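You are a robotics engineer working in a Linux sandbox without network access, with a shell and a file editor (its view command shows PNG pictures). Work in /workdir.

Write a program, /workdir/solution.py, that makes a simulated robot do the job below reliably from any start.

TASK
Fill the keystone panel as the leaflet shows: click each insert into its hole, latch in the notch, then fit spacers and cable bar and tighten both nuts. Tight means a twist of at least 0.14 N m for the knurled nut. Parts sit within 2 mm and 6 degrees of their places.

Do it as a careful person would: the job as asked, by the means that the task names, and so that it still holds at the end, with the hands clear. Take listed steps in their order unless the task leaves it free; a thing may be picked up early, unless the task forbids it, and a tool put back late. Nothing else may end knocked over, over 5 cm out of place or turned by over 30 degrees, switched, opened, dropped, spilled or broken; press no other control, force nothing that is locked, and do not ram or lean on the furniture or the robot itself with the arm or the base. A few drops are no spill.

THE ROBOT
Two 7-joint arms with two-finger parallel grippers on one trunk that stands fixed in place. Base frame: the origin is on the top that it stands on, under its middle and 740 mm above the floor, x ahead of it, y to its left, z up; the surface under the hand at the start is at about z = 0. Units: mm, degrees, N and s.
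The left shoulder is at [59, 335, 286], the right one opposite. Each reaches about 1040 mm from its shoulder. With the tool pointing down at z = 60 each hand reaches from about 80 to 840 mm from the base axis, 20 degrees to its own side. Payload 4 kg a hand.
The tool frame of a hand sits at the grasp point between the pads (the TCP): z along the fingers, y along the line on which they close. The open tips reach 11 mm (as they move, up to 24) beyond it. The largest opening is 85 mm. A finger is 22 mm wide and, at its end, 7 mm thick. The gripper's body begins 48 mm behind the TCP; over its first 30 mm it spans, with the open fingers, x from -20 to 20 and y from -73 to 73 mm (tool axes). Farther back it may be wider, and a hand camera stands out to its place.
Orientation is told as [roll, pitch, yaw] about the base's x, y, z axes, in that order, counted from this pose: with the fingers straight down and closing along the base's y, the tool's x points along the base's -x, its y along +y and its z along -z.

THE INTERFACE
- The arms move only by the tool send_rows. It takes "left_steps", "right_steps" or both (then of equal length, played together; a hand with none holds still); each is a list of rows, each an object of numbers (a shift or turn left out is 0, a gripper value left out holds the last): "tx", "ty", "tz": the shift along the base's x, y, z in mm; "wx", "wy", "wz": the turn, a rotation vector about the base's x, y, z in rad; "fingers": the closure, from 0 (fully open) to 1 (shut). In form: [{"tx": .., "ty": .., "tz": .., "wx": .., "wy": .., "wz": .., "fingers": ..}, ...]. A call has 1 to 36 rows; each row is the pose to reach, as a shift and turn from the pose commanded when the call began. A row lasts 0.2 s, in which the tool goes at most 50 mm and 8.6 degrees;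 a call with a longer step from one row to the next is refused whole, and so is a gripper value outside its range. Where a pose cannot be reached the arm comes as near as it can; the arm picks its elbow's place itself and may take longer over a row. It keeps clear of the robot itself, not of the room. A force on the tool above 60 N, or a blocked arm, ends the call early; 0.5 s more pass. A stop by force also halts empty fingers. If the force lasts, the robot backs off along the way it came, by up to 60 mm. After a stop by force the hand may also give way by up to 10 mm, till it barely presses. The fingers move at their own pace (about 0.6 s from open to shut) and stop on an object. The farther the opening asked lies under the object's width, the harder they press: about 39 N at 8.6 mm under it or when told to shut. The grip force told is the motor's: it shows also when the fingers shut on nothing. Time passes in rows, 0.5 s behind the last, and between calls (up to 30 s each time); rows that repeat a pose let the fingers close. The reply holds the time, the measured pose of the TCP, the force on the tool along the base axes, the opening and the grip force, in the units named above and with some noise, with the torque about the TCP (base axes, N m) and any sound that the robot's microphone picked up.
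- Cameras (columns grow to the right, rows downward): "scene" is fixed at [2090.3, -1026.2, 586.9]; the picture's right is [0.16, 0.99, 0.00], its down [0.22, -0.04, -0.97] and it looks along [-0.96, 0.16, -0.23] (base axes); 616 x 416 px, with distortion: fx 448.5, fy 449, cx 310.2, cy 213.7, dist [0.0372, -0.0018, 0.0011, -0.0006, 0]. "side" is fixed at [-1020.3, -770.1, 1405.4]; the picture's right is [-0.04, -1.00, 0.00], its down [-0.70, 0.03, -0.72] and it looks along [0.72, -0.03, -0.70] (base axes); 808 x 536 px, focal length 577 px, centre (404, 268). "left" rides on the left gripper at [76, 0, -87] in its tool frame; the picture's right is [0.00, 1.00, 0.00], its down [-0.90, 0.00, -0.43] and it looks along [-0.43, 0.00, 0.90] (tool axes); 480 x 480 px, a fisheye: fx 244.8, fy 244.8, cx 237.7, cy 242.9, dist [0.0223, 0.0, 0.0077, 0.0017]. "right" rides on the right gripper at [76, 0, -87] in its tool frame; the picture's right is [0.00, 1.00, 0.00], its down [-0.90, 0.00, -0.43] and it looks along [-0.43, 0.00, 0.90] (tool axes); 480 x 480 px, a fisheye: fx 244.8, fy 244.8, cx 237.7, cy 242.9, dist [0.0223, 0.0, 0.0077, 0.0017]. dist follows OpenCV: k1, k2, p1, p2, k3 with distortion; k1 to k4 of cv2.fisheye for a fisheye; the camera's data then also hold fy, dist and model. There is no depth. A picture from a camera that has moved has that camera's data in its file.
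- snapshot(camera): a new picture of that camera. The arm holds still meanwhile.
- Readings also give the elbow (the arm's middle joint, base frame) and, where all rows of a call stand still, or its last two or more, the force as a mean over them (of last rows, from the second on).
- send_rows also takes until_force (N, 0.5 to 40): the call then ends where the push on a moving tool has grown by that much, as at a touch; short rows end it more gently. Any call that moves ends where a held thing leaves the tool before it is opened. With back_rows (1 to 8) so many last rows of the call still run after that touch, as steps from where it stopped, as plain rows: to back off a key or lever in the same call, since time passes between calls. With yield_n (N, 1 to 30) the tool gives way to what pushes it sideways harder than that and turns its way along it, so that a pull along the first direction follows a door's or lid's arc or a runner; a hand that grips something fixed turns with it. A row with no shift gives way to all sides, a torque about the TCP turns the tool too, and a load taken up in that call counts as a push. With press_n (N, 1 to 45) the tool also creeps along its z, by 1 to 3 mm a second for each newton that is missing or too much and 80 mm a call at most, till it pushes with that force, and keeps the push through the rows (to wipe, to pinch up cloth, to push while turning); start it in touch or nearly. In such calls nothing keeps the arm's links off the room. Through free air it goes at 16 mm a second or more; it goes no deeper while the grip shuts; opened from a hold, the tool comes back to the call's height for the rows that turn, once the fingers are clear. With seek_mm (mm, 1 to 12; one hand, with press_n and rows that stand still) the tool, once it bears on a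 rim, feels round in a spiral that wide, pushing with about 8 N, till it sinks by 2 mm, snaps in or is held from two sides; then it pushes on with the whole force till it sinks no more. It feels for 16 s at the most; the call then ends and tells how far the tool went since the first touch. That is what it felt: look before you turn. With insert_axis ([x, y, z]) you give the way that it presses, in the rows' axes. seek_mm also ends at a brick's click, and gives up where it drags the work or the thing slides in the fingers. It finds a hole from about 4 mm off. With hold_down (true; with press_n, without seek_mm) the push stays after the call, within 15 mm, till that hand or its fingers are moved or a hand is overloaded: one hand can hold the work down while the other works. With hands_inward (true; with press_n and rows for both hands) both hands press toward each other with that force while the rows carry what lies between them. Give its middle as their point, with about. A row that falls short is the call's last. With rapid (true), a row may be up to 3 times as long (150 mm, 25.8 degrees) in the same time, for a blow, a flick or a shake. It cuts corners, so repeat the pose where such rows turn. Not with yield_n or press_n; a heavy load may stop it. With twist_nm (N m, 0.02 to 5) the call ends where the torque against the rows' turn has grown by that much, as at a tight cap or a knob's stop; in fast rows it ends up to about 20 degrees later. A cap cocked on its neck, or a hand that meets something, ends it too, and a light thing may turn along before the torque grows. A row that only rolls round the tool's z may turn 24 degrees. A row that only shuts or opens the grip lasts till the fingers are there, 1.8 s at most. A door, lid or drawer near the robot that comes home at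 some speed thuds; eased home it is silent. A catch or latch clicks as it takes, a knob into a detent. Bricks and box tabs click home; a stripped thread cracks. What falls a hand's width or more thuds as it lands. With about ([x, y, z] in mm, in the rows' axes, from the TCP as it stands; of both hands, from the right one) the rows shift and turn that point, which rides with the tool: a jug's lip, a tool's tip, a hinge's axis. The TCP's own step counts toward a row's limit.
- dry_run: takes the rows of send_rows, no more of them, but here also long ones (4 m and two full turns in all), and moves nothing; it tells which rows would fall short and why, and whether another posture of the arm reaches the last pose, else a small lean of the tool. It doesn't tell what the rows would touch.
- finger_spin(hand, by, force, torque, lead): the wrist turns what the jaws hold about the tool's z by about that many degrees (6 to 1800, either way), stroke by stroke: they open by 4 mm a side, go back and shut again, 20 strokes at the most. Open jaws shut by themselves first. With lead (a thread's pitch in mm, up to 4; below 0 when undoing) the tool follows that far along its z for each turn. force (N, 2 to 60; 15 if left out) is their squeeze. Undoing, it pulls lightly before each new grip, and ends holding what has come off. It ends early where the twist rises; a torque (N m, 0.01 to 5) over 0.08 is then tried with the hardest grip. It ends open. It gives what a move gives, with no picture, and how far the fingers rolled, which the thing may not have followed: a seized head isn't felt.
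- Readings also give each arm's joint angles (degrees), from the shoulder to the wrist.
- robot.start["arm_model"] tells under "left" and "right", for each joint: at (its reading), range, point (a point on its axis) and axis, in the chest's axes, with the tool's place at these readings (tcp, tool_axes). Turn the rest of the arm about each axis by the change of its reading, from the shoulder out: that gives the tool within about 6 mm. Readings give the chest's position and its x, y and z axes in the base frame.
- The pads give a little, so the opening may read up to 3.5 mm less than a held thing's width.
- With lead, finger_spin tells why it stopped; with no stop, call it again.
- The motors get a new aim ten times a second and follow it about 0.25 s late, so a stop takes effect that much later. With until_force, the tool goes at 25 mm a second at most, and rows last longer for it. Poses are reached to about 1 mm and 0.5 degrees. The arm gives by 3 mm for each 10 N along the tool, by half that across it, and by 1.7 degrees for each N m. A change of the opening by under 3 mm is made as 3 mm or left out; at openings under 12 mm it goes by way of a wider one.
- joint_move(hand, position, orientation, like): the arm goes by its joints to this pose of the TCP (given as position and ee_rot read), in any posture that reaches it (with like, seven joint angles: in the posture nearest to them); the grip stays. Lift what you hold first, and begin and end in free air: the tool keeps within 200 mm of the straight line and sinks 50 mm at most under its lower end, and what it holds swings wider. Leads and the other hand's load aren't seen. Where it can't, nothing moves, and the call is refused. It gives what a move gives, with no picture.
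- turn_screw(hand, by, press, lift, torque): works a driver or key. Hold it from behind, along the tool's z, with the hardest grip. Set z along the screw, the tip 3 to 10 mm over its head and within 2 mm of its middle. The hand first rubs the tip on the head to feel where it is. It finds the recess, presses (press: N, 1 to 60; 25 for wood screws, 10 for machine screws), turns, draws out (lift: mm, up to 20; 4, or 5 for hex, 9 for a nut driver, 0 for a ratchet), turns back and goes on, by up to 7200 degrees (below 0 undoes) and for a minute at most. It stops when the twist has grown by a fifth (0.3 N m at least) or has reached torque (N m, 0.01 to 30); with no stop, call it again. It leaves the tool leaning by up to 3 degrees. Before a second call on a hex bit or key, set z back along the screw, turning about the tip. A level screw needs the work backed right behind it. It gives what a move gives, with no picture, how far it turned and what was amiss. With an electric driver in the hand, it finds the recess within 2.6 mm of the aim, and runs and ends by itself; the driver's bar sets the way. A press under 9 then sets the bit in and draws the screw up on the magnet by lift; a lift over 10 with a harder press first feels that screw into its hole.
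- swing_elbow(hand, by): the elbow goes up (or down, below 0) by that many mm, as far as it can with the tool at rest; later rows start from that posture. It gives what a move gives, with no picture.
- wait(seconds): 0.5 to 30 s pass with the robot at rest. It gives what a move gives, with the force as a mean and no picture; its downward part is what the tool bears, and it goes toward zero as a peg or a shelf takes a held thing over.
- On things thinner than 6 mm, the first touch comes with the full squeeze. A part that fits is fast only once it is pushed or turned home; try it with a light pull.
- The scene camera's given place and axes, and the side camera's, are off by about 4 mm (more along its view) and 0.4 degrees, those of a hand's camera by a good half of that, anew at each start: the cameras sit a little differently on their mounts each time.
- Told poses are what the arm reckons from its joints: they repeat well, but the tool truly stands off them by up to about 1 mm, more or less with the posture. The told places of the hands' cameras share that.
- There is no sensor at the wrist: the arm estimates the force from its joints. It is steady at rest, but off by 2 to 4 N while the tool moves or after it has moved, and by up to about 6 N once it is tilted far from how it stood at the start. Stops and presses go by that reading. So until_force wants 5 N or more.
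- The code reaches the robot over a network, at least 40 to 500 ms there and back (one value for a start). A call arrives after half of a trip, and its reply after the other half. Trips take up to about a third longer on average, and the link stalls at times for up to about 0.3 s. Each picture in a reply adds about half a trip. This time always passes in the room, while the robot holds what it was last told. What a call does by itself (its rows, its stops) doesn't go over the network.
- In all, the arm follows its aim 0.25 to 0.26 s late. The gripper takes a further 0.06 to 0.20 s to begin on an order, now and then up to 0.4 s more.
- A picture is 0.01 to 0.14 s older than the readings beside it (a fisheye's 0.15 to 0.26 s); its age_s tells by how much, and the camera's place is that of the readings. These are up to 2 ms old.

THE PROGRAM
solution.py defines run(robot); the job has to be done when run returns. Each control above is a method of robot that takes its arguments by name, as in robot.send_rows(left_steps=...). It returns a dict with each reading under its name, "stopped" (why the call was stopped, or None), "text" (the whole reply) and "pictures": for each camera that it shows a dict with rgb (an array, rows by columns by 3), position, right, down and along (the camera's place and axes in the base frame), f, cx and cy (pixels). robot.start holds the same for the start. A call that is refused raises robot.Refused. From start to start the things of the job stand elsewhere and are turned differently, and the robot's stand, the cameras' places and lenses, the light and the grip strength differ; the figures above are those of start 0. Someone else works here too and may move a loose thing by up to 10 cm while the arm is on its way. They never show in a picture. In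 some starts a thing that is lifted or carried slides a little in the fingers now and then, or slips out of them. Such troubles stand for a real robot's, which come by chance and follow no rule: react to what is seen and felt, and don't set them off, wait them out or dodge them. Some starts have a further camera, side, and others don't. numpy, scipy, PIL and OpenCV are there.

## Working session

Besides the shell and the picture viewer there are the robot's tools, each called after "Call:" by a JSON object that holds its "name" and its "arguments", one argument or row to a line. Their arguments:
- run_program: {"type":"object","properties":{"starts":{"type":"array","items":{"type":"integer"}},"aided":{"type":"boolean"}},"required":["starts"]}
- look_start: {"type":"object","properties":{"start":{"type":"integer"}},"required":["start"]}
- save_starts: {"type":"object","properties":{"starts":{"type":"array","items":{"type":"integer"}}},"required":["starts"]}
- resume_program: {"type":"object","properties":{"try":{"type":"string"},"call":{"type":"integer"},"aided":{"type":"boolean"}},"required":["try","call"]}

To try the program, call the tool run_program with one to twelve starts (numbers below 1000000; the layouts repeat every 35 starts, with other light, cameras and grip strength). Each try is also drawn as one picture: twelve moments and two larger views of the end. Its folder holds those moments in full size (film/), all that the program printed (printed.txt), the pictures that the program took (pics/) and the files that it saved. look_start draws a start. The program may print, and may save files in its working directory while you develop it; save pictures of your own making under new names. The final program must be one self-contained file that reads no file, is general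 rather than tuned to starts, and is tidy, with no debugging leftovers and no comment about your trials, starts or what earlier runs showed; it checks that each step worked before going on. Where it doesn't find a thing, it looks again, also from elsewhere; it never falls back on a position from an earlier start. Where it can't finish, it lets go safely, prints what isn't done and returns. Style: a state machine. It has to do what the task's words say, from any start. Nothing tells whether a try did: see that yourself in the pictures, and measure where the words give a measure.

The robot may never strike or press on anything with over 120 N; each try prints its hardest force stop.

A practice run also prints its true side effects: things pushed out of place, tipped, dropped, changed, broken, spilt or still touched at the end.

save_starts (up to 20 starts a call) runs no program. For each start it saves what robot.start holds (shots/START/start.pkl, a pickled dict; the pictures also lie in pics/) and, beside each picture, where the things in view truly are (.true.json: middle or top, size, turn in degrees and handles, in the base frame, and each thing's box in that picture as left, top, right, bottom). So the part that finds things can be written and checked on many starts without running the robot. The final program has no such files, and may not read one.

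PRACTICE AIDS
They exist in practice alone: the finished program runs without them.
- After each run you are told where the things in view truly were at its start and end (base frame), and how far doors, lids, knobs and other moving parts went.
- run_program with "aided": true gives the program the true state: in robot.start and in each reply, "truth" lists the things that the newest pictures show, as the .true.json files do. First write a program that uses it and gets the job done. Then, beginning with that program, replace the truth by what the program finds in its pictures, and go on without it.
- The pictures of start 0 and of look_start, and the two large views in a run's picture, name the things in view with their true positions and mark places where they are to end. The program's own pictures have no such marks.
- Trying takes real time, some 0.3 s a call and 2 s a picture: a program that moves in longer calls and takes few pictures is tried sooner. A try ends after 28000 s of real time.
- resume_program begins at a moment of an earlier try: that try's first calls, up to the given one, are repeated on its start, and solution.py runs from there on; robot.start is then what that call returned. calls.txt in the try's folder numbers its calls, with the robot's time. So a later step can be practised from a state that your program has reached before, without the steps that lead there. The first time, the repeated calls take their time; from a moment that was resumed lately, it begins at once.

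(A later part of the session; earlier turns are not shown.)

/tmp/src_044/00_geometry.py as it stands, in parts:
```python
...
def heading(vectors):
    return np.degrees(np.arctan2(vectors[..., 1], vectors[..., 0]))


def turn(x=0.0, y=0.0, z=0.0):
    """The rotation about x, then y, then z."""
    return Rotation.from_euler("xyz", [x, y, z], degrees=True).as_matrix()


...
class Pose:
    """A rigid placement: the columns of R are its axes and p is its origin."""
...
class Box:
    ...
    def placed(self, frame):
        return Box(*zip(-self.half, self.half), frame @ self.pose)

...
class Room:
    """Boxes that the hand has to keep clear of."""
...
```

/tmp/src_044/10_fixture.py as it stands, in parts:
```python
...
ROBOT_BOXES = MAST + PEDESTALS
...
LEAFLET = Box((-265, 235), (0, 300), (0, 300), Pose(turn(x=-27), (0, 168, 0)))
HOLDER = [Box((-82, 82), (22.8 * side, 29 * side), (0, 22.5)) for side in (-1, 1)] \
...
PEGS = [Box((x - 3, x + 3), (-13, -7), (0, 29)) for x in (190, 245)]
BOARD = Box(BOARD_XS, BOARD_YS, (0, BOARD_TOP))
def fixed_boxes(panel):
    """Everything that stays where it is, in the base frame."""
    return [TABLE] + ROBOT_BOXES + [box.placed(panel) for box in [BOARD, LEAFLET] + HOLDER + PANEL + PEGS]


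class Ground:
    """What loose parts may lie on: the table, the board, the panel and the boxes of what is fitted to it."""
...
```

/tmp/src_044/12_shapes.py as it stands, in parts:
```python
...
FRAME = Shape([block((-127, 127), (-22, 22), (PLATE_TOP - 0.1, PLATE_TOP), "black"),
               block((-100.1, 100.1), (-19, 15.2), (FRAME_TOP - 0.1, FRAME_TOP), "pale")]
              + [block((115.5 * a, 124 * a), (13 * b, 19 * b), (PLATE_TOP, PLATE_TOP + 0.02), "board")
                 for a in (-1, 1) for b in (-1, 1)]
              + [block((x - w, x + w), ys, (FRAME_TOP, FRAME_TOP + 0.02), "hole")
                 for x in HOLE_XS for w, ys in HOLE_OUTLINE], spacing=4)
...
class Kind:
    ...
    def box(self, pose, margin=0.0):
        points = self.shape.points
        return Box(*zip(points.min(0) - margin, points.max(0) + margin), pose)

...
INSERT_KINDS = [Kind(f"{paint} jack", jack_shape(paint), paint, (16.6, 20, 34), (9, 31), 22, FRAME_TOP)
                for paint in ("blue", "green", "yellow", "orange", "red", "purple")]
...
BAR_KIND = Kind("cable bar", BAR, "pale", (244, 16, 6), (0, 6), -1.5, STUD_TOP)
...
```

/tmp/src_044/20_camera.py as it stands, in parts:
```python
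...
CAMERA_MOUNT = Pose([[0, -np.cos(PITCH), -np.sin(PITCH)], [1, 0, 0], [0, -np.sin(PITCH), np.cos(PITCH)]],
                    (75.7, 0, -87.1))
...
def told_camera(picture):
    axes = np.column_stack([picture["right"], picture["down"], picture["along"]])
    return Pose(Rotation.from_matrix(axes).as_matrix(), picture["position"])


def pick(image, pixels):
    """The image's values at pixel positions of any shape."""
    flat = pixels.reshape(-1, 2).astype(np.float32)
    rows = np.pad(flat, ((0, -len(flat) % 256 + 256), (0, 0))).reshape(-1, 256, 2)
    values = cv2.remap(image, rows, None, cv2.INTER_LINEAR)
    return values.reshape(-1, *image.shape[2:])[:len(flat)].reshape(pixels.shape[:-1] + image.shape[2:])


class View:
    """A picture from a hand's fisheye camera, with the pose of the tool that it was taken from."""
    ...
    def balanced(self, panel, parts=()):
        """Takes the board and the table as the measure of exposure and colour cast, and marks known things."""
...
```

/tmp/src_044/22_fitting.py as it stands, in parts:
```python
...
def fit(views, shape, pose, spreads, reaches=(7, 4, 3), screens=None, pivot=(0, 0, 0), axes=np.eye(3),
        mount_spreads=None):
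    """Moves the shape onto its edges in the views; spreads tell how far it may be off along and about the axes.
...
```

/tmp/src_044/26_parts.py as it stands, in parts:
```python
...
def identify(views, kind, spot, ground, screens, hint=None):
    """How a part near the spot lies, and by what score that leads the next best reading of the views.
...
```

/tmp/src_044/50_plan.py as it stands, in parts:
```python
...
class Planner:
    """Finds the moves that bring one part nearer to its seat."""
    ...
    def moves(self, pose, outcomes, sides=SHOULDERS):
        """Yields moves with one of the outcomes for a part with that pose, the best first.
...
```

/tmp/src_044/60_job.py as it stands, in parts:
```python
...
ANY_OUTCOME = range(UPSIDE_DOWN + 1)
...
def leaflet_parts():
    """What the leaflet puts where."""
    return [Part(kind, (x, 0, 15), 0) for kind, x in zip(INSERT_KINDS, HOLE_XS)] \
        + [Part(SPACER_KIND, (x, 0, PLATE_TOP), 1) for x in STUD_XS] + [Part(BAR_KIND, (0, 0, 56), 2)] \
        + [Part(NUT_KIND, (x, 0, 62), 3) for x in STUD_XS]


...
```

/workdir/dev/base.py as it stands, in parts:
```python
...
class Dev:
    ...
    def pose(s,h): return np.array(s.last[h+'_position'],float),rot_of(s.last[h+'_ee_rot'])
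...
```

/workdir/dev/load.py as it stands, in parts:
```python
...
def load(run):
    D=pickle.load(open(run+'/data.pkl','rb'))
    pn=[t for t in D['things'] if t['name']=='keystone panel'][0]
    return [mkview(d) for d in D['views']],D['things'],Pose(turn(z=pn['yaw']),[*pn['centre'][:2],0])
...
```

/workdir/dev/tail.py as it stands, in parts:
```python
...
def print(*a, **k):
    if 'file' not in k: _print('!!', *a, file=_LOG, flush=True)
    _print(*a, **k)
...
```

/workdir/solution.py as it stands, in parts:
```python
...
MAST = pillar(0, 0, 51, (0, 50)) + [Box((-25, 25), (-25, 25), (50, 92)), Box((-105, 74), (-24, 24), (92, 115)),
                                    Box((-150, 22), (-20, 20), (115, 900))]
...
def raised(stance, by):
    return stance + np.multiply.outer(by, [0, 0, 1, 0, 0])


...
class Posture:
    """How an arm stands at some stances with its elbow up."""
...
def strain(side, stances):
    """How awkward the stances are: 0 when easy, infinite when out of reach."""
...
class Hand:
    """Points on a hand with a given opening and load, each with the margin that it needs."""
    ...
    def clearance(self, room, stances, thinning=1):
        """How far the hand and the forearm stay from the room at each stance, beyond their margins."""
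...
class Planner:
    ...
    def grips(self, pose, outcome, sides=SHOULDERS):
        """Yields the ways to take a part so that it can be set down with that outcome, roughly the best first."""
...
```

```bash
cd /workdir && cat src/10_fixture.py; cat dev/pic.py; ls runs/044_start252/pics/*.png | wc -l; tail -80 runs/044_start252/calls.txt | cut -c1-110 | grep -v dry_run | tail -30
```

```text
# ---------------------------------------------------------------- the work board and what stands round it

BOARD_TOP = 14.0
BOARD_XS, BOARD_YS = (-290, 290), (-38, 162)
PLATE_TOP, FRAME_TOP, STUD_TOP = 16.0, 24.0, 68.0
HOLE_XS = 24.0 * (np.arange(8) - 3.5)
HOLE_OUTLINE = ((7.35, (-8.07, 8.07)), (4, (-10.8, -8.07)))     # half the width and the ys of a hole and its notch
STUD_XS = (-112.0, 112.0)
BAR_REST_TOP = 23.0

MAST = pillar(0, 0, 51, (0, 50)) + [Box((-25, 25), (-25, 25), (50, 92)), Box((-105, 74), (-24, 24), (92, 115)),
                                    Box((-150, 22), (-20, 20), (115, 900))]
PEDESTALS = [box for y in (-330, 330) for box in pillar(60, y, 46, (0, 230))
             + [Box((-5, 60), (y - 35, y + 35), (0, 115)), Box((5, 115), (y - 55, y + 55), (230, 345))]]
ROBOT_BOXES = MAST + PEDESTALS
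TABLE = Box((-2000, 2000), (-2000, 2000), (-100, 0))
LEAFLET = Box((-265, 235), (0, 300), (0, 300), Pose(turn(x=-27), (0, 168, 0)))
HOLDER = [Box((-82, 82), (22.8 * side, 29 * side), (0, 22.5)) for side in (-1, 1)] \
    + [Box((127.5 * side, 134 * side), (-16, 16), (0, 22.5)) for side in (-1, 1)] \
    + [Box((65.5 * side, 74.5 * side), (116, 156), (0, BAR_REST_TOP)) for side in (-1, 1)]
PLATE = Box((-127, 127), (-22, 22), (BOARD_TOP, PLATE_TOP))
ROW = Box((-100, 100), (-19, 15.2), (PLATE_TOP, FRAME_TOP))
STUDS = [Box((x - 2.5, x + 2.5), (-2.5, 2.5), (PLATE_TOP, STUD_TOP)) for x in STUD_XS]
PANEL = [PLATE, ROW] + STUDS
PEGS = [Box((x - 3, x + 3), (-13, -7), (0, 29)) for x in (190, 245)]
BOARD = Box(BOARD_XS, BOARD_YS, (0, BOARD_TOP))


def fixed_boxes(panel):
    """Everything that stays where it is, in the base frame."""
    return [TABLE] + ROBOT_BOXES + [box.placed(panel) for box in [BOARD, LEAFLET] + HOLDER + PANEL + PEGS]


class Ground:
    """What loose parts may lie on: the table, the board, the panel and the boxes of what is fitted to it."""

    def __init__(self, panel, fitted=()):
        self.panel, self.fitted = panel, fitted

    def height(self, points):
        x, y, _ = np.moveaxis(self.panel.inverse(points), -1, 0)
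        on_board = (BOARD_XS[0] < x) & (x < BOARD_XS[1]) & (BOARD_YS[0] < y) & (y < BOARD_YS[1])
        heights = np.where((abs(x) < 100) & (abs(y) < 29), FRAME_TOP, BOARD_TOP * on_board)
        for box in self.fitted:
            over = (np.abs(box.pose.inverse(points)[..., :2]) < box.half[:2] + 2).all(-1)
            heights = np.maximum(heights, over * round(box.pose.p[2] + box.half[2]))
        return heights


def scenery(panel, parts):
    """What may be taken for a part in a picture, from the back to the front: pieces with their paints.

    None stands for any paint. The parts are the known ones, as boxes with their paints.
    """
    def border(zs):
        return [Box((x - 0.3, x + 0.3), BOARD_YS, zs) for x in BOARD_XS] \
            + [Box(BOARD_XS, (y - 0.3, y + 0.3), zs) for y in BOARD_YS]

    def pieces(boxes):
        return np.vstack([box.placed(panel).pieces(45) for box in boxes])

    sheet = Box((-265, 235), (0, 1), (0, 300), Pose(turn(x=-27), (0, 172, 0)))
    holes = [Box((x - w, x + w), ys, (FRAME_TOP - 0.1, FRAME_TOP)) for x in HOLE_XS for w, ys in HOLE_OUTLINE]
    bright, grey = ("pale", "metal"), ("black", "pale", "metal")
    return [(np.vstack([box.pieces(80) for box in ROBOT_BOXES]), grey), (pieces([sheet]), [None]),
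            (pieces(border((0, 11))), ["black"]), (pieces(border((11, BOARD_TOP))), bright), (pieces(PEGS), grey),
            (pieces([PLATE]), ["black"]), (pieces(HOLDER), ["orange"]), (pieces([ROW]), bright),
            (pieces(holes), ["black", "hole"])] \
        + [(box.pieces(45), paints) for box, paints in sorted(parts, key=lambda part: part[0].pose.p[2])] \
        + [(pieces(STUDS), grey)]
"""python dev/pic.py TRY n n ... : the n-th snapshots (1-based) side by side"""
import glob,cv2,sys,numpy as np
num=lambda x:int(x.split('/')[-1].split('_')[0])
f=sorted((x for x in glob.glob(f'/workdir/runs/{sys.argv[1]}/pics/*.png') if num(x)>0),key=num)
ims=[cv2.imread(f[int(n)-1]) for n in sys.argv[2:]]
cv2.imwrite('/workdir/pics/m.png',np.hstack(ims));print(len(f),[f[int(n)-1].split('/')[-1] for n in sys.argv[2:]])
142
631 904.9 s send_rows
632 905.1 s snapshot
634 909.2 s send_rows
635 909.4 s snapshot
637 912.0 s send_rows
638 914.4 s swing_elbow
639 914.6 s snapshot
641 921.7 s send_rows
642 921.9 s snapshot
644 925.2 s send_rows
645 925.4 s snapshot
647 929.8 s send_rows
648 930.0 s snapshot
650 937.1 s send_rows
651 937.4 s snapshot
653 941.7 s send_rows
654 941.9 s snapshot
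656 946.0 s send_rows
657 946.2 s snapshot
659 948.7 s send_rows
660 949.0 s snapshot
662 956.0 s send_rows
663 956.2 s snapshot
665 959.5 s send_rows
666 959.7 s snapshot
668 964.0 s send_rows
669 964.2 s snapshot
671 969.2 s send_rows
672 969.4 s snapshot
673 978.1 s send_rows
```

```bash
cd /workdir && python dev/pic.py 044_start252 139 140 141 142 && python - <<'E'
import cv2,numpy as np
im=cv2.imread('/workdir/pics/m.png')
im=np.vstack([im[:,:960],im[:,960:]])
cv2.imwrite('/workdir/pics/m.png',cv2.resize(im,None,fx=1.3,fy=1.3,interpolation=cv2.INTER_CUBIC))
E
grep -l "blanking" shots/*/pics/*.true.json 2>/dev/null | wc -l; ls shots | tr '\n' ' '
```

```text
140
0 1 10 11 12 13 14 15 16 17 18 19 2 20 21 22 23 24 25 26 27 28 29 3 30 31 32 33 34 4 5 6 7 8 9 Traceback (most recent call last):
  File "/workdir/dev/pic.py", line 5, in <module>
    ims=[cv2.imread(f[int(n)-1]) for n in sys.argv[2:]]
                    ~^^^^^^^^^^
IndexError: list index out of range
```

View /workdir/pics/m.png

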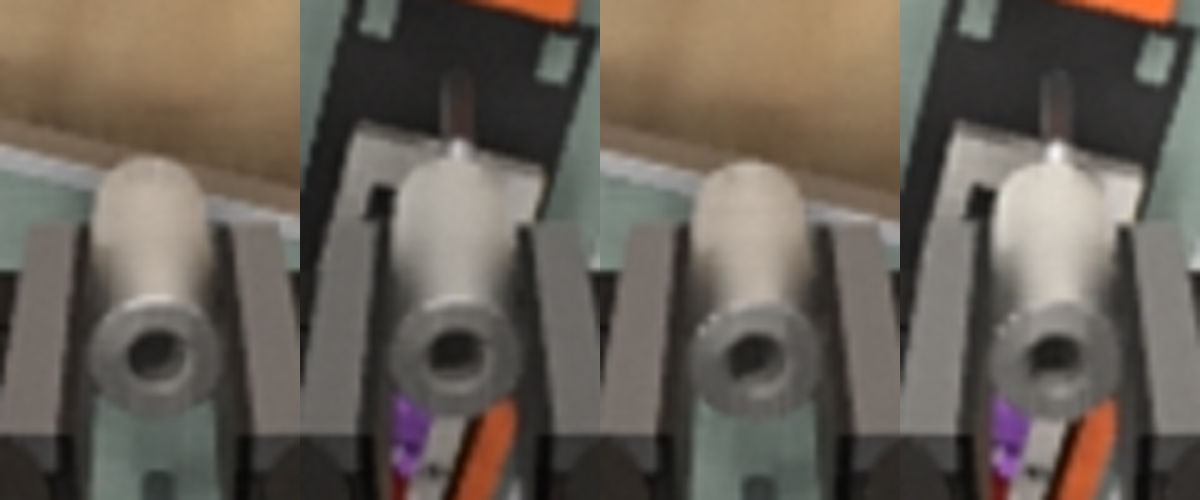

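```bash
cd /workdir && python dev/pic.py 044_start252 -3 -2 -1 0 && python - <<'E'
import cv2,numpy as np
im=cv2.imread('/workdir/pics/m.png')
im=np.vstack([im[:,:960],im[:,960:]])
cv2.imwrite('/workdir/pics/m.png',cv2.resize(im,None,fx=1.3,fy=1.3,interpolation=cv2.INTER_CUBIC))
E
python - <<'E'
import json,glob,numpy as np
for s in range(35):
    things={}
    for f in glob.glob(f'/workdir/shots/{s}/pics/*.true.json'):
        d=json.load(open(f))
        for t in (d if isinstance(d,list) else d.get('things',d.get('truth',[]))):
            p=t.get('middle') or t.get('top')
            if p and any(k in t['name'] for k in ('jack','insert','coupler','nut','spacer')): things[(t['name'],tuple(np.round(p)))]=p
    r=sorted((round(float(np.hypot(*p[:2]))),n,tuple(map(int,q))) for (n,q),p in things.items())
    if r and r[0][0]<150: print(s,r[:2])
E
```

```text
138 ['716_right.png', '719_right.png', '722_right.png', '725_right.png']
```

View /workdir/pics/m.png

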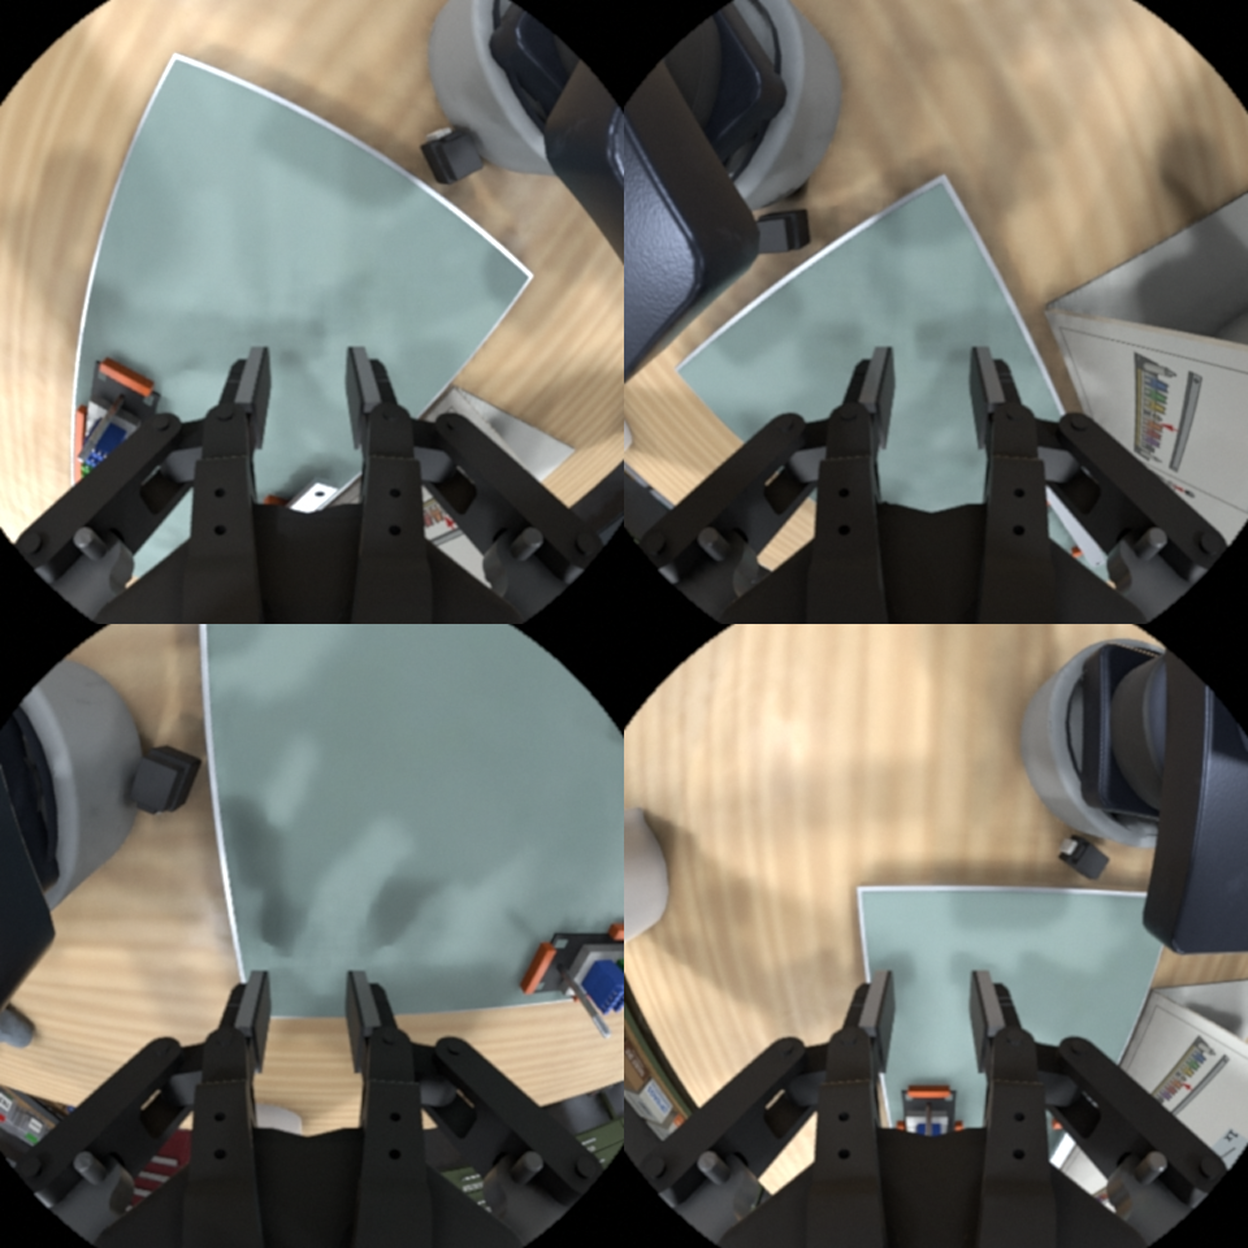

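```bash
cd /workdir && ls -d runs/*start7 runs/*start42 runs/*start77 runs/*start112 runs/*start147 2>/dev/null; f=$(ls shots/7/pics/*.true.json | head -1); python - <<'E'
import json,glob,numpy as np
d=json.load(open(sorted(glob.glob('/workdir/shots/7/pics/*.true.json'))[0]))
print(type(d), d[0] if isinstance(d,list) else list(d)[:5])
for f in sorted(glob.glob('/workdir/shots/7/pics/*.true.json')):
    d=json.load(open(f))
    s=json.dumps(d)
    i=s.find('blanking')
    print(f,s[max(i-10,0):i+200] if i>=0 else None)
E
for r in $(ls -d runs/*start7 runs/*start42 runs/*start77 2>/dev/null); do echo $r; grep -h "move.*\|blank\|shove" $r/log.txt | grep -v "claim\|found\|elbow" | grep -i -A1 "blank" | cut -c1-200 | head -12; tail -3 $r/printed.txt | cut -c1-200; done
```

```text
runs/013_start42
runs/014_start42
runs/015_start77
runs/019_start7
<class 'dict'> ['time_s', 'things']
/workdir/shots/7/pics/000_left.true.json {"name": "blanking insert", "centre": [63.0, -12.0, 11.0], "size": [17.0, 21.0, 22.0], "yaw": 150.0, "tilt": 180, "foot_top_z": [0.0, 22.0], "box": [168, -45, 177, -43]}, {"name": "knurled nut", "centre": [714.
/workdir/shots/7/pics/000_right.true.json {"name": "blanking insert", "centre": [63.0, -12.0, 11.0], "size": [17.0, 21.0, 22.0], "yaw": 150.0, "tilt": 180, "foot_top_z": [0.0, 22.0]}, {"name": "knurled nut", "centre": [714.0, -75.0, 8.0], "size": [20.0
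/workdir/shots/7/pics/000_scene.true.json {"name": "blanking insert", "centre": [63.0, -12.0, 11.0], "size": [17.0, 21.0, 22.0], "yaw": 150.0, "tilt": 180, "foot_top_z": [0.0, 22.0]}, {"name": "knurled nut", "centre": [714.0, -75.0, 8.0], "size": [20.0
/workdir/shots/7/pics/000_side.true.json {"name": "blanking insert", "centre": [63.0, -12.0, 11.0], "size": [17.0, 21.0, 22.0], "yaw": 150.0, "tilt": 180, "foot_top_z": [0.0, 22.0], "box": [547, 185, 554, 193]}, {"name": "knurled nut", "centre": [714.
runs/013_start42
  File "solution.py", line 387, in go
    raise Trouble(f"the {self.side} arm has no clear way")
<run_path>.Trouble: the left arm has no clear way
runs/014_start42
NO VIEW part
NO VIEW part
cpu 3.37908814 54
runs/015_start77
NO VIEW part [ 63. -12.  11.];NO VIEW part [ 63. -12.  11.];NO VIEW part [ 63. -12.  11.];cpu 3.039607113 65
runs/019_start7
LOCATE blanking insert call 519 pic 110 t 627.1 cpu 36 right J[ -1  41 -44 110  24  43 -99]
PLAN blanking insert call 535 pic 115 t 651.9 cpu 41 right J[  7  35 -68 126  14  55 -69]
    move right out 3 pick [ 78. -13.  31. 354.  50.] place [521. -33.  45. 315.  50.] w 20 o 35 c 14.8
PICK blanking insert call 539 pic 115 t 667.0 cpu 46 right J[  5  95 -86 117  53  61  64]
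SET_DOWN blanking insert call 544 pic 116 t 672.7 cpu 46 right J[  4  95 -86 117  52  60  65]
LOCATE blanking insert call 550 pic 116 t 683.4 cpu 47 right J[-12  93 -93  58  44  90  88]
PLAN blanking insert call 559 pic 119 t 690.5 cpu 47 right J[  1  68 -66  76  63  86   6]
    move right out 2 pick [523. -32.  39. 317.  50.] place [517. -36.  41. 330. -40.] w 20 o 35 c 7.3
PICK blanking insert call 562 pic 119 t 698.1 cpu 50 right J[-10  96 -96  55  48  93  90]
SET_DOWN blanking insert call 567 pic 120 t 703.6 cpu 50 right J[-10  96 -97  55  48  93  90]
LOCATE blanking insert call 573 pic 120 t 714.6 cpu 50 right J[ 20  66 -62  97  94  92  38]
PLAN blanking insert call 582 pic 123 t 721.6 cpu 50 right J[ -8  70 -77  91  82  82  70]
ALIGN: the orange jack slid in the fingers
The panel is filled and both nuts are tight.
calls 820 pics 172 t 1329.9 cpu 56grep: runs/013_start42/log.txt: No such file or directory
grep: runs/014_start42/log.txt: No such file or directory
grep: runs/015_start77/log.txt: No such file or directory
```

```bash
cd /workdir && cat src/12_shapes.py | head -180; cat dev/load.py; ls dev
```

```text
# ---------------------------------------------------------------- what things look like

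# A colour is (lightness, red against green, blue against green): logarithms, counted from the board's.
# A paint is a lightness range, a tint and how far the tint may stray; shade pales a tint toward the board's.
PAINTS = {
    "board": ((-1.0, 0.5), (0.0, 0.0), 0.035), "wood": ((-0.9, 0.7), (0.26, -0.2), 0.055),
    "blue": ((-1.2, 0.1), (-0.33, 0.65), 0.16), "green": ((-1.3, 0.1), (-0.57, -0.66), 0.16),
    "yellow": ((-1.0, 0.3), (0.3, -1.3), 0.16), "orange": ((-1.1, 0.2), (0.82, -0.65), 0.13),
    "red": ((-1.4, 0.0), (1.19, 0.0), 0.16), "purple": ((-1.1, 0.2), (0.61, 0.78), 0.16),
    "gold": ((-1.0, 0.3), (0.38, -0.75), 0.13), "black": ((-3.0, -0.65), (0.1, 0.05), 0.07),
    "pale": ((-0.5, 0.9), (0.11, 0.0), 0.055), "cream": ((-0.4, 0.9), (0.12, 0.0), 0.055),
    "metal": ((-0.4, 0.9), (0.1, 0.04), 0.05), "mirror": ((-0.8, 0.7), (0.15, -0.05), 0.11),
    "hole": ((-3.0, -0.3), (0.08, 0.0), 0.1), "bore": ((-3.0, -0.7), (0.14, 0.0), 0.12),
}
TELLING = {"mirror": 0.3, "bore": 4.0, "hole": 2.0}


def likeness(colours, paint):
    """How well each colour fits the paint, from 0 to 1."""
    (darkest, lightest), tint, stray = PAINTS[paint]
    tint, light = np.array(tint, np.float32), colours[..., 0]
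    depth = np.clip(colours[..., 1:] @ tint / max(tint @ tint, 1e-6), 0.65 if stray > 0.125 else 1.0, 1.3)
    off = ((colours[..., 1] - depth * tint[0]) ** 2 + (colours[..., 2] - depth * tint[1]) ** 2) / stray ** 2
    return np.exp(-0.5 * (off + (np.maximum(np.maximum(darkest - light, light - lightest), 0) / 0.15) ** 2))


class Prism:
    """A convex outline, counterclockwise, drawn out along z."""

    def __init__(self, outline, zs, paint):
        self.outline, self.zs, self.paint = np.array(outline, float), zs, paint
        self.sides = np.roll(self.outline, -1, 0) - self.outline
        walls = unit(np.c_[self.sides[:, 1], -self.sides[:, 0], np.zeros(len(outline))])
        self.normals = np.vstack([walls, -UP, UP])
        self.offsets = np.r_[dot(walls[:, :2], self.outline), -zs[0], zs[1]]

    def edges(self, spacing):
        """Yields points on the edges: place, direction and the normals of the two faces that meet there."""
        def shares(length):
            count = max(1, round(length / spacing))
            return (np.arange(count) + 0.5) / count
        low, high = self.zs
        for k, (corner, side) in enumerate(zip(self.outline, self.sides)):
            for z, end in ((low, -UP), (high, UP)) if high - low > 0.5 else ((high, UP), (low, -UP))[:1 + (low < 0)]:
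                for share in shares(np.linalg.norm(side)):
                    yield np.r_[corner + share * side, z], np.r_[side, 0], self.normals[k], end
            for share in shares(high - low) if high - low > 0.5 else ():
                yield np.r_[corner, low + share * (high - low)], UP, self.normals[:-2][k - 1], self.normals[k]


def block(xs, ys, zs, paint):
    (left, right), (front, back) = sorted(xs), sorted(ys)
    return Prism([(left, front), (right, front), (right, back), (left, back)], zs, paint)


def disc(radius, zs, paint, x=0.0, sides=20):
    angles = np.arange(sides) * 2 * np.pi / sides
    return Prism(np.c_[x + radius * np.cos(angles), radius * np.sin(angles)], zs, paint)


class Shape:
    """Painted prisms, with points on their edges."""

    def __init__(self, prisms, spacing=1.6):
        self.prisms = prisms
        self.normals = np.vstack([prism.normals for prism in prisms] + [np.zeros(3)])
        self.paints = np.array([prism.paint for prism in prisms for _ in prism.normals] + [""])
        self.palette = set(self.paints_at(Pose())[:-1])
        edges = np.array([edge for prism in prisms for edge in prism.edges(spacing)])
        self.points, self.directions, self.faces = edges[:, 0], unit(edges[:, 1]), edges[:, 2:]

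    def paints_at(self, pose):
        """The faces' paints: bare steel looks grey where it faces up, and mirrors the ground elsewhere."""
        steel = np.where(self.normals @ pose.R[2] > 0.45, "metal", "mirror")
        return np.where(self.paints == "steel", steel, self.paints)

    def cast(self, eye, rays):
        """The depth and the face at which each ray first meets the shape; -1 is the face of a miss."""
        depth, face, first = np.full(len(rays), np.inf), np.full(len(rays), -1), 0
        for prism in self.prisms:
            rates = prism.normals @ rays.T
            rates[rates == 0] = 1e-9
            hits = (prism.offsets - prism.normals @ eye)[:, None] / rates
            entries = np.where(rates < 0, hits, -np.inf)
            entry = entries.max(0)
            nearer = (entry < np.where(rates > 0, hits, np.inf).min(0)) & (entry < depth) & (entry > 0)
            depth[nearer], face[nearer] = entry[nearer], first + entries[:, nearer].argmax(0)
            first += len(prism.normals)
        return depth, face

    def outline(self, pose, eye):
        """The edge points seen from the eye: places, ways across the edge, paints on either side, weights."""
        eye = pose.inverse(eye)
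        facing = dot(self.faces, (eye - self.points)[:, None]) > 0
        smooth = dot(self.faces[:, 0], self.faces[:, 1]) > 0.8
        seen = np.where(smooth, facing.sum(1) == 1, facing.any(1))
        points, sights = self.points[seen], self.points[seen] - eye
        across = unit(np.cross(self.directions[seen], sights))
        depths, faces = self.cast(eye, unit(np.vstack([sights - 0.25 * across, sights + 0.25 * across])))
        depths, faces = depths.reshape(2, -1), faces.reshape(2, -1)
        paints = self.paints_at(pose)[faces]
        crease = dot(*self.normals[faces]) < 0.8
        weights = np.where(paints[0] != paints[1], 1.0, 0.4 * crease)
        weights *= np.where((paints == "mirror").any(0) & (paints == "").any(0), 0.4, 1.0) + (paints == "bore").any(0)
        keep = (np.abs(depths.min(0) - np.linalg.norm(sights, axis=1)) < 2.5) & (weights > 0)
        return pose(points[keep]), across[keep] @ pose.R.T, paints[:, keep], weights[keep]


def insert_shape(paint, height, latch_paint, extras):
    """An insert stands on its nose at the origin, with its latch toward -y."""
    return Shape([block((-7, 7), (-8, 8), (0, 8.5), paint), block((-8.3, 8.3), (-9.8, 9.8), (8.5, height), paint),
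                  block((-3.8, 3.8), (-12.3, -9.8), (8.5, 20.5), latch_paint)] + extras)


def jack_shape(paint):
    teeth = [block((4.7 * side, 8.3 * side), (-9.8, 9.8), (29.6, 33.8), paint) for side in (-1, 1)]
    return insert_shape(paint, 29.6, "pale", teeth + [block((-5.5, 5.5), (-3.8, 4.2), (-0.05, 0), "black")])


COAX = insert_shape("pale", 22, "black", [disc(5.6, (22, 25), "gold", sides=6), disc(4.6, (25, 34), "gold", sides=14),
                                          disc(3.4, (34, 34.05), "pale", sides=14)])
BLANK = insert_shape("black", 22, "pale", [])
SPACER = Shape([disc(7, (0, 40), "cream"), disc(3.1, (-0.05, 0), "hole", sides=12),
                disc(3.1, (40, 40.05), "hole", sides=12)])
NUT = Shape([disc(5, (0, 5), "steel", sides=16), disc(9.3, (5, 15), "steel", sides=28),
             disc(2.5, (-0.05, 0), "bore", sides=12), disc(2.5, (15, 15.05), "bore", sides=12)])
BAR = Shape([block((-122, 122), (-8, 8), (0, 6), "metal")]
            + [disc(3.3, (6, 6.05), "hole", x=x, sides=12) for x in STUD_XS], spacing=4)
FRAME = Shape([block((-127, 127), (-22, 22), (PLATE_TOP - 0.1, PLATE_TOP), "black"),
               block((-100.1, 100.1), (-19, 15.2), (FRAME_TOP - 0.1, FRAME_TOP), "pale")]
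              + [block((115.5 * a, 124 * a), (13 * b, 19 * b), (PLATE_TOP, PLATE_TOP + 0.02), "board")
                 for a in (-1, 1) for b in (-1, 1)]
              + [block((x - w, x + w), ys, (FRAME_TOP, FRAME_TOP + 0.02), "hole")
                 for x in HOLE_XS for w, ys in HOLE_OUTLINE], spacing=4)


@dataclass(frozen=True)
class Kind:
    """A sort of loose part. Its z runs from the end that goes down, and its body is centred on z."""
    name: str
    shape: Shape
    paint: str
    size: tuple
    body: tuple         # the stretch of z that fingers can hold
    tips: float         # the z of the fingertips while it is fitted
    mouth: float        # the height at which it meets its hole or stud
    is_round: bool = False

    @property
    def middle(self):
        return np.array([0, 0, self.size[2] / 2])

    @property
    def top(self):
        return np.array([0, 0, self.size[2]])

    @property
    def paints(self):
        """The paints that it shows in a picture; the bar's holes are too small to count."""
        return {"metal", "pale"} if self.shape is BAR else self.shape.palette

    def box(self, pose, margin=0.0):
        points = self.shape.points
        return Box(*zip(points.min(0) - margin, points.max(0) + margin), pose)

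    def core(self):
        """Points that the pads ought to cover."""
        half = (2.5, 2.5) if self.is_round else np.array(self.size[:2]) / 2 - 1
        return grid(np.linspace(-half[0], half[0], 5), np.linspace(-half[1], half[1], 5), np.linspace(*self.body, 9))


INSERT_KINDS = [Kind(f"{paint} jack", jack_shape(paint), paint, (16.6, 20, 34), (9, 31), 22, FRAME_TOP)
                for paint in ("blue", "green", "yellow", "orange", "red", "purple")]
INSERT_KINDS.insert(3, Kind("coax coupler", COAX, "pale", (16.6, 20, 34), (9, 22), 12, FRAME_TOP))
INSERT_KINDS.append(Kind("blanking insert", BLANK, "black", (16.6, 20, 22), (5, 22), 12, FRAME_TOP))
SPACER_KIND = Kind("spacer", SPACER, "pale", (14, 14, 40), (4, 36), 22, STUD_TOP, True)
BAR_KIND = Kind("cable bar", BAR, "pale", (244, 16, 6), (0, 6), -1.5, STUD_TOP)
NUT_KIND = Kind("nut", NUT, "pale", (20, 20, 15), (5, 15), 4.5, STUD_TOP, True)
import pickle,glob,time,sys,os,numpy as np,cv2
def source(pat='0123'):
    return ''.join(open(f).read() for f in sorted(glob.glob('/workdir/src/*.py')) if os.path.basename(f)[0] in pat)
LEVEL=1
def log(*a,level=1):
    if level<=LEVEL: print(*a)
exec(compile(source('0123456789'),'solution','exec'))
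def mkview(d,mount=CAMERA_MOUNT):
    pic=dict(rgb=cv2.imdecode(d['rgb'],1),f=d['focal'][0],fy=d['focal'][1],cx=d['centre'][0],cy=d['centre'][1],dist=d['bend'][:4][::-1])
    v=View(pic,Pose(d['R'],d['p']),mount,d['gap']);v.info=d;v.tag=d['tag'];return v
def load(run):
    D=pickle.load(open(run+'/data.pkl','rb'))
    pn=[t for t in D['things'] if t['name']=='keystone panel'][0]
    return [mkview(d) for d in D['views']],D['things'],Pose(turn(z=pn['yaw']),[*pn['centre'][:2],0])
RUNS=sorted(glob.glob('/workdir/runs/015_start*'),key=lambda s:int(s.split('start')[1]))
def sheet(ims,n,name='m'):
    h=max(i.shape[0] for i in ims);w=max(i.shape[1] for i in ims)
    ims=[np.pad(i if i.ndim==3 else np.dstack([i]*3),((0,h-i.shape[0]+2),(0,w-i.shape[1]+2),(0,0))) for i in ims]
    while len(ims)%n: ims.append(np.zeros_like(ims[0]))
    cv2.imwrite(f'/workdir/pics/{name}.png',np.vstack([np.hstack(ims[i:i+n]) for i in range(0,len(ims),n)])[...,::-1].astype(np.uint8))
def label(im,t,c=(255,255,0),y=12):
    im=np.ascontiguousarray(im);cv2.putText(im,str(t),(2,y),0,.4,c,1,cv2.LINE_AA);return im
def crop(v,target,mm=70,n=140):
    a=unit(target-v.camera.p);r=unit(v.camera.R[:,0]-a*(v.camera.R[:,0]@a));d=np.cross(a,r)
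    s=(np.arange(n)-n/2)*mm/n
    uv=v.project(target+s[None,:,None]*r+s[:,None,None]*d).astype(np.float32)
    return cv2.remap(v.rgb,uv[...,0],uv[...,1],cv2.INTER_CUBIC)
np.set_printoptions(precision=2,suppress=True,linewidth=200)
def loadc(run):
    V,T,P=load(run);c=pickle.load(open('/workdir/dev/cal.pkl','rb'))[run]
    m,q=Pose(c[0],c[1]),Pose(c[2],c[3])
    for v in V: v.mount=m;v.balanced(q)
    return V,T,q
def overlay(v,shape,pose,target=None,mm=60,n=180,screens=None,dots=True):
    target=pose(shape.points.mean(0)) if target is None else target
    im=crop(v,target,mm,n);eye=v.camera.p
    a=unit(target-eye);r=unit(v.camera.R[:,0]-a*(v.camera.R[:,0]@a));d=np.cross(a,r);L=np.linalg.norm(target-eye)
    pts,_,_,w=shape.outline(pose,eye);q=pts-eye;q=q*(L/(q@a))[:,None]
    uv=np.c_[q@r,q@d]*n/mm+n/2
    for (x,y),ww in zip(uv,w):
        if dots: cv2.circle(im,(int(x*16),int(y*16)),10,(0,255,255) if ww>.5 else (255,0,255),-1,cv2.LINE_AA,4)
    return im
ba.py
base.py
brief.py
cal.pkl
clicks.py
collect.py
conv.py
dbg.py
e1.py
e10.py
e2.py
e3.py
e4.py
e5.py
e6.py
e7.py
e8.py
e9.py
geo.py
inject.py
inject_all.py
load.py
mast.py
mount2.npy
odd.py
parts.pkl
pic.py
replay.py
show.py
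stats.py
t_panel.py
t_parts.py
t_plan.py
t_survey.py
t_ways.py
tail.py
tri.py
```

```bash
cd /workdir && cat > dev/t252.py <<'E'
import json,re,pickle
exec(open('/workdir/dev/load.py').read())
run='044_start252'
num=lambda x:int(x.split('/')[-1].split('_')[0])
fs=sorted((x for x in glob.glob(f'/workdir/runs/{run}/pics/*.png') if num(x)>0),key=num)
def view(n,mount=CAMERA_MOUNT):
    p=json.load(open(fs[n-1][:-3]+'json'));p['rgb']=cv2.imread(fs[n-1])[...,::-1]
    return View(p,told_camera(p)@CAMERA_MOUNT.inverse,mount,36)
panel=Pose(p=(370,-100,0))
V=[view(n).balanced(panel) for n in range(2,9)]
sc=Room([b.placed(panel) for b in [BOARD,LEAFLET]+HOLDER+PEGS]+ROBOT_BOXES)
panel=fit(V,FRAME,panel,(5,5,.1,.02,.02,3),(10,7,4,3,3,3),sc,mount_spreads=(3,3,3,.4,.4,.4))
panel=Pose(turn(z=panel.yaw),panel.p*[1,1,0]);print(panel.p,panel.yaw)
kind=INSERT_KINDS[-1]
out=[]
for last in (138,135,132,129):
    W=[view(n,V[0].mount).balanced(panel) for n in range(last-2,last+1)]
    s=identify(W,kind,np.array([63,-12,11.]),Ground(panel),sc,None)
    print(last,s.pose(kind.middle),s.pose.R.round(2).tolist(),round(s.merit,2),round(s.edges,2),round(s.lead))
    out.append((s.pose.R,s.pose.p))
pickle.dump((out,panel.R,panel.p),open('/tmp/p252.pkl','wb'))
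E
python dev/t252.py; grep -n "def identify" -A32 src/26_parts.py | head -60; awk '$1>560' runs/044_start252/calls.txt | awk '{print $4}' | uniq -c | tr '\n' ';' | cut -c1-1500
```

```text
[ 369.65 -100.9     0.  ] -0.04832158729743614
138 [ 62.08 -12.39  11.77] [[-0.88, 0.48, -0.0], [0.48, 0.88, 0.0], [0.0, -0.0, -1.0]] 0.59 0.35 77
135 [ 61.84 -12.5   11.25] [[-0.88, 0.48, -0.01], [0.48, 0.88, -0.0], [0.01, -0.01, -1.0]] 0.69 0.44 69
132 [ 61.72 -12.66  11.38] [[-0.83, 0.56, 0.0], [0.56, 0.83, -0.0], [-0.0, 0.0, -1.0]] 0.48 0.27 38
129 [ 61.19 -13.36  10.69] [[0.88, 0.47, -0.05], [-0.47, 0.88, 0.03], [0.06, -0.0, 1.0]] 0.53 0.32 45
126:def identify(views, kind, spot, ground, screens, hint=None):
127-    """How a part near the spot lies, and by what score that leads the next best reading of the views.
128-
129-    The hint is the pose in which it was last seen; without one, a rough answer will do.
130-    """
131-    sightings, roughly = [], hint is None
132-    for leaning in (False, True):
133-        poses = first_guesses(views, kind, spot, ground, leaning, 2 if roughly else 6)
134-        if not leaning:
135-            patches = patches_of(views, kind, poses[0])
136-            poses += [] if roughly else [hint]
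137-        for pose in poses:
138-            pose = fit_part(views, kind, pose, FREE if leaning else RESTING, (4, 3) if roughly else (7, 4, 3), screens)
139-            sightings.append(judge(views, kind, pose, patches, screens))
140-            sightings[-1].score += 0 if leaning else 25
141-        if roughly:
142-            break
143-        best = max(sightings, key=lambda sighting: sighting.score)
144-        freed = fit_part(views, kind, best.pose, FREE, screens=screens)
145-        sightings.append(judge(views, kind, freed, patches, screens))
146-        if freed.angle_to(best.pose) < 7 and best.edges > 0.33 and best.fill > 0.3:
147-            break
148-    best = max(sightings, key=lambda sighting: sighting.score)
149-    rivals = [other.score for other in sightings if difference(kind, best.pose, other.pose) > 25]
150-    return replace(best, lead=best.score - max(rivals, default=0))
      1 snapshot;      1 dry_run;      1 send_rows;      1 snapshot;      1 dry_run;      1 send_rows;      1 snapshot;      1 dry_run;      2 send_rows;      1 snapshot;      5 send_rows;      1 dry_run;      1 send_rows;      1 dry_run;      1 send_rows;      1 swing_elbow;      4 send_rows;      1 dry_run;      1 send_rows;      1 snapshot;      1 dry_run;      1 send_rows;      1 snapshot;      1 dry_run;      1 send_rows;      1 snapshot;      1 dry_run;      2 send_rows;      1 dry_run;      1 send_rows;      1 swing_elbow;      1 snapshot;      4 send_rows;      1 snapshot;      1 send_rows;      1 dry_run;      3 send_rows;      1 snapshot;      8 send_rows;      1 dry_run;      1 send_rows;      1 snapshot;      1 dry_run;      1 send_rows;      1 snapshot;      1 dry_run;      1 send_rows;      1 snapshot;      1 dry_run;      1 send_rows;      1 snapshot;      1 dry_run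;      1 send_rows;      1 snapshot;      1 dry_run;      1 send_rows;      1 swing_elbow;      1 snapshot;      1 dry_run;      1 send_rows;      1 snapshot;      1 dry_run;      1 send_rows;      1 snapshot;      1 dry_run;      1 send_rows;      1 snapshot;      1 dry_run;      1 send_rows;      1 snapshot;      1 dry_run;      1 send_rows;      1 snapshot;      1 dry_run;      1 send_rows;      1 snapshot;      1 dry_run;      1 send_rows;      1 snapshot;      1 dry_run;      1 send_rows;      1 snapshot;      1 dry_run;      1 send_rows;      1 snapshot;      1 dry_run;      1 send_rows;      1
```

```bash
cd /workdir && cat > dev/t252b.py <<'E'
import pickle,itertools
exec(open('/workdir/dev/load.py').read())
LEVEL=int(sys.argv[1]) if len(sys.argv)>1 else 1
out,R,p=pickle.load(open('/tmp/p252.pkl','rb'));panel=Pose(R,p)
parts=leaflet_parts();kind=INSERT_KINDS[-1]
boxes=fixed_boxes(panel)+[q.kind.box(panel@Pose(p=q.seat),.3) for q in parts[:7]]+[BAR_KIND.box(panel@Pose(p=(0,136,23)),2.5)]
def options(pose):
    for outcomes,th in ((set(ANY_OUTCOME),False),(set(ANY_OUTCOME),True)):
        yield from Planner(kind,panel@Pose(p=parts[7].seat),panel,boxes,{"right":0.,"left":8.},th).moves(pose,outcomes)
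base=Pose(*out[1])
for name,pose in [(k,Pose(*o)) for k,o in enumerate(out[:3])]+[(f'dx{d}',Pose(base.R,base.p+[d,0,0])) for d in (-1,.6,1.2,2)]:
    t=time.time()
    ms=list(itertools.islice(options(pose),3))
    print(name,pose(kind.middle),round(time.time()-t,1),[(m.side,m.outcome,m.pick.round(1).tolist(),round(m.width,1),round(m.opening,1),round(m.cost,1)) for m in ms])
E
python dev/t252b.py; cat dev/mast.py | head -40
```

```text
0 [ 62.08 -12.39  11.77] 3.2 []
1 [ 61.84 -12.5   11.25] 2.8 []
2 [ 61.72 -12.66  11.38] 2.7 []
dx-1 [ 60.84 -12.5   11.25] 3.0 []
dx0.6 [ 62.44 -12.5   11.25] 3.2 []
dx1.2 [ 63.04 -12.5   11.25] 3.4 []
dx2 [ 63.84 -12.5   11.25] 3.5 []
exec(open('dev/load.py').read())
import json
ims=[]
for s,c in ((7,'scene'),(14,'scene'),(7,'side'),(14,'side'),(3,'scene'),(3,'side')):
    f=f'shots/{s}/pics/000_{c}'
    if not os.path.exists(f+'.png'): continue
    im=cv2.imread(f+'.png')[...,::-1];d=pickle.load(open(f'shots/{s}/start.pkl','rb'))['pictures'][c]
    cam=told_camera(d)
    def pr(p):
        q=cam.inverse(p);return q[...,:2]/q[...,2:]*d['f']+[d['cx'],d['cy']]
    u=pr(np.array([0,0,120.]));k=5
    M=np.array([[k,0,220-k*u[0]],[0,k,220-k*u[1]]]);im=cv2.warpAffine(im,M,(440,440),flags=cv2.INTER_CUBIC)
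    for z in range(0,301,50):
        for p in pr(np.array([[0,0,z],[50,0,z]],float))@M[:,:2].T+M[:,2]: cv2.circle(im,(int(p[0]),int(p[1])),2,(0,255,0),-1)
    ims.append(label(im,(s,c)))
sheet(ims,3)
```

```bash
cd /workdir && cat > dev/t252c.py <<'E'
import pickle,itertools
exec(open('/workdir/dev/load.py').read())
LEVEL=2
out,R,p=pickle.load(open('/tmp/p252.pkl','rb'));panel=Pose(R,p)
parts=leaflet_parts();kind=INSERT_KINDS[-1]
boxes=fixed_boxes(panel)+[q.kind.box(panel@Pose(p=q.seat),.3) for q in parts[:7]]+[BAR_KIND.box(panel@Pose(p=(0,136,23)),2.5)]
pose=Pose(*out[1])
for th in (False,True):
    P=Planner(kind,panel@Pose(p=parts[7].seat),panel,boxes,{"right":0.,"left":8.},th)
    for o in (1,2,3):
        g=list(itertools.islice(P.grips(pose,o),5))
        print(th,o,[(m.side,m.pick.round(1).tolist(),round(m.width,1),round(m.opening,1),round(m.cost,1)) for m in g])
st=np.array([78,-13,31,354,50.])
for dx in (0,-1.2):
  s=st+[dx,0,0,0,0]
  print('strain',strain('right',s),strain('left',s))
  A=Posture('right',s);print(A.length,A.lean,A.bend,A.forearm_roll,A.hand_roll,heading(A.wrist))
  for gap in (20,28,30,35):
    h=Hand('right',gap);print(gap,h.clearance(P.room,raised(s,np.array([0,3,15,35]))),[ (i,round(float(h.clearance(Room([b]),s)[0]),1)) for i,b in enumerate(boxes) if h.clearance(Room([b]),s)[0]<4])
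print(len(MAST),[ (b.pose.p.round(),b.half.round()) for b in MAST])
E
python dev/t252c.py; grep -n "def pillar" -A8 src/00_geometry.py; grep -n "MAST =" -A2 runs/019_start7/solution.py; grep -n "def finger_boxes" -B3 -A14 src/*.py | cut -d- -f3- | head -40
```

```text
False 1 []
False 2 []
False 3 []
True 1 []
True 2 []
True 3 []
strain 1.3470226307404471 1.0168239188133137
395.30421642877906 53.090733511029256 56.125845647335005 49.45041059289677 170.06131844540855 49.441061123696926
20 [1.52 2.58 2.58 2.81] [(1, 2.6), (6, 3.7), (26, 1.5)]
28 [1.52 2.99 2.99 3.31] [(1, 3.0), (26, 1.5)]
30 [1.52 3.1  3.1  3.79] [(1, 3.1), (26, 1.5)]
35 [1.52 3.05 3.36 4.98] [(1, 3.4), (26, 1.5)]
strain 1.3523481699889244 1.0187247812872327
394.53298603627724 53.070161226381764 56.02549257472893 49.637342700218475 170.16018112272317 49.57483294069397
20 [1.38 1.38 1.38 2.12] [(1, 1.4), (6, 2.7), (26, 1.9)]
28 [1.67 1.79 1.79 2.77] [(1, 1.8), (2, 3.9), (26, 1.7)]
30 [1.64 1.9  1.9  3.31] [(1, 1.9), (2, 3.3), (26, 1.6)]
35 [1.57 2.16 2.16 4.01] [(1, 2.2), (2, 2.9), (26, 1.6)]
9 [(array([ 0.,  0., 25.]), array([51., 14., 25.])), (array([ 0.,  0., 25.]), array([51., 14., 25.])), (array([ 0.,  0., 25.]), array([51., 14., 25.])), (array([ 0.,  0., 25.]), array([51., 14., 25.])), (array([ 0.,  0., 25.]), array([51., 14., 25.])), (array([ 0.,  0., 25.]), array([51., 14., 25.])), (array([ 0.,  0., 71.]), array([25., 25., 21.])), (array([-16.,   0., 104.]), array([90., 24., 12.])), (array([-64.,   0., 508.]), array([ 86.,  20., 392.]))]
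108:def pillar(x, y, radius, zs):
109-    """Boxes that make up an upright cylinder."""
110-    return [Box((-radius, radius), (-0.27 * radius, 0.27 * radius), zs, Pose(turn(z=yaw), (x, y, 0)))
111-            for yaw in range(0, 180, 30)]
112-
113-
114-class Room:
115-    """Boxes that the hand has to keep clear of."""
116-
153:MAST = pillar(0, 0, 51, (0, 50)) + [Box((-25, 25), (-25, 25), (50, 92)), Box((-105, 74), (-24, 24), (92, 115)),
154-                                    Box((-150, 22), (-20, 20), (115, 900))]
155-PEDESTALS = [box for y in (-330, 330) for box in pillar(60, y, 46, (0, 230))
    return np.interp(gap, (21, 34, 60, 85), (TIP, 23.2, 19.0, 11.3))


src/20_camera.py:17:def finger_boxes(gap, tip):
    """The fingers in the tool frame, from the tips back to the hand."""
    inner = gap / 2
    return [Box((-width, width), (side * inner, side * (inner + depth)), zs)
            for width, depth, zs in ((11, 7, (tip - 9, tip)), (11, 13.5, (tip - 34, tip - 9)),
                                     (16, 26, (tip - 52, tip - 32)), (20, min(45, 75 - inner), (-48, tip - 52)))
            for side in (-1, 1)]


def told_camera(picture):
    axes = np.column_stack([picture["right"], picture["down"], picture["along"]])
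    return Pose(Rotation.from_matrix(axes).as_matrix(), picture["position"])


def pick(image, pixels):
```

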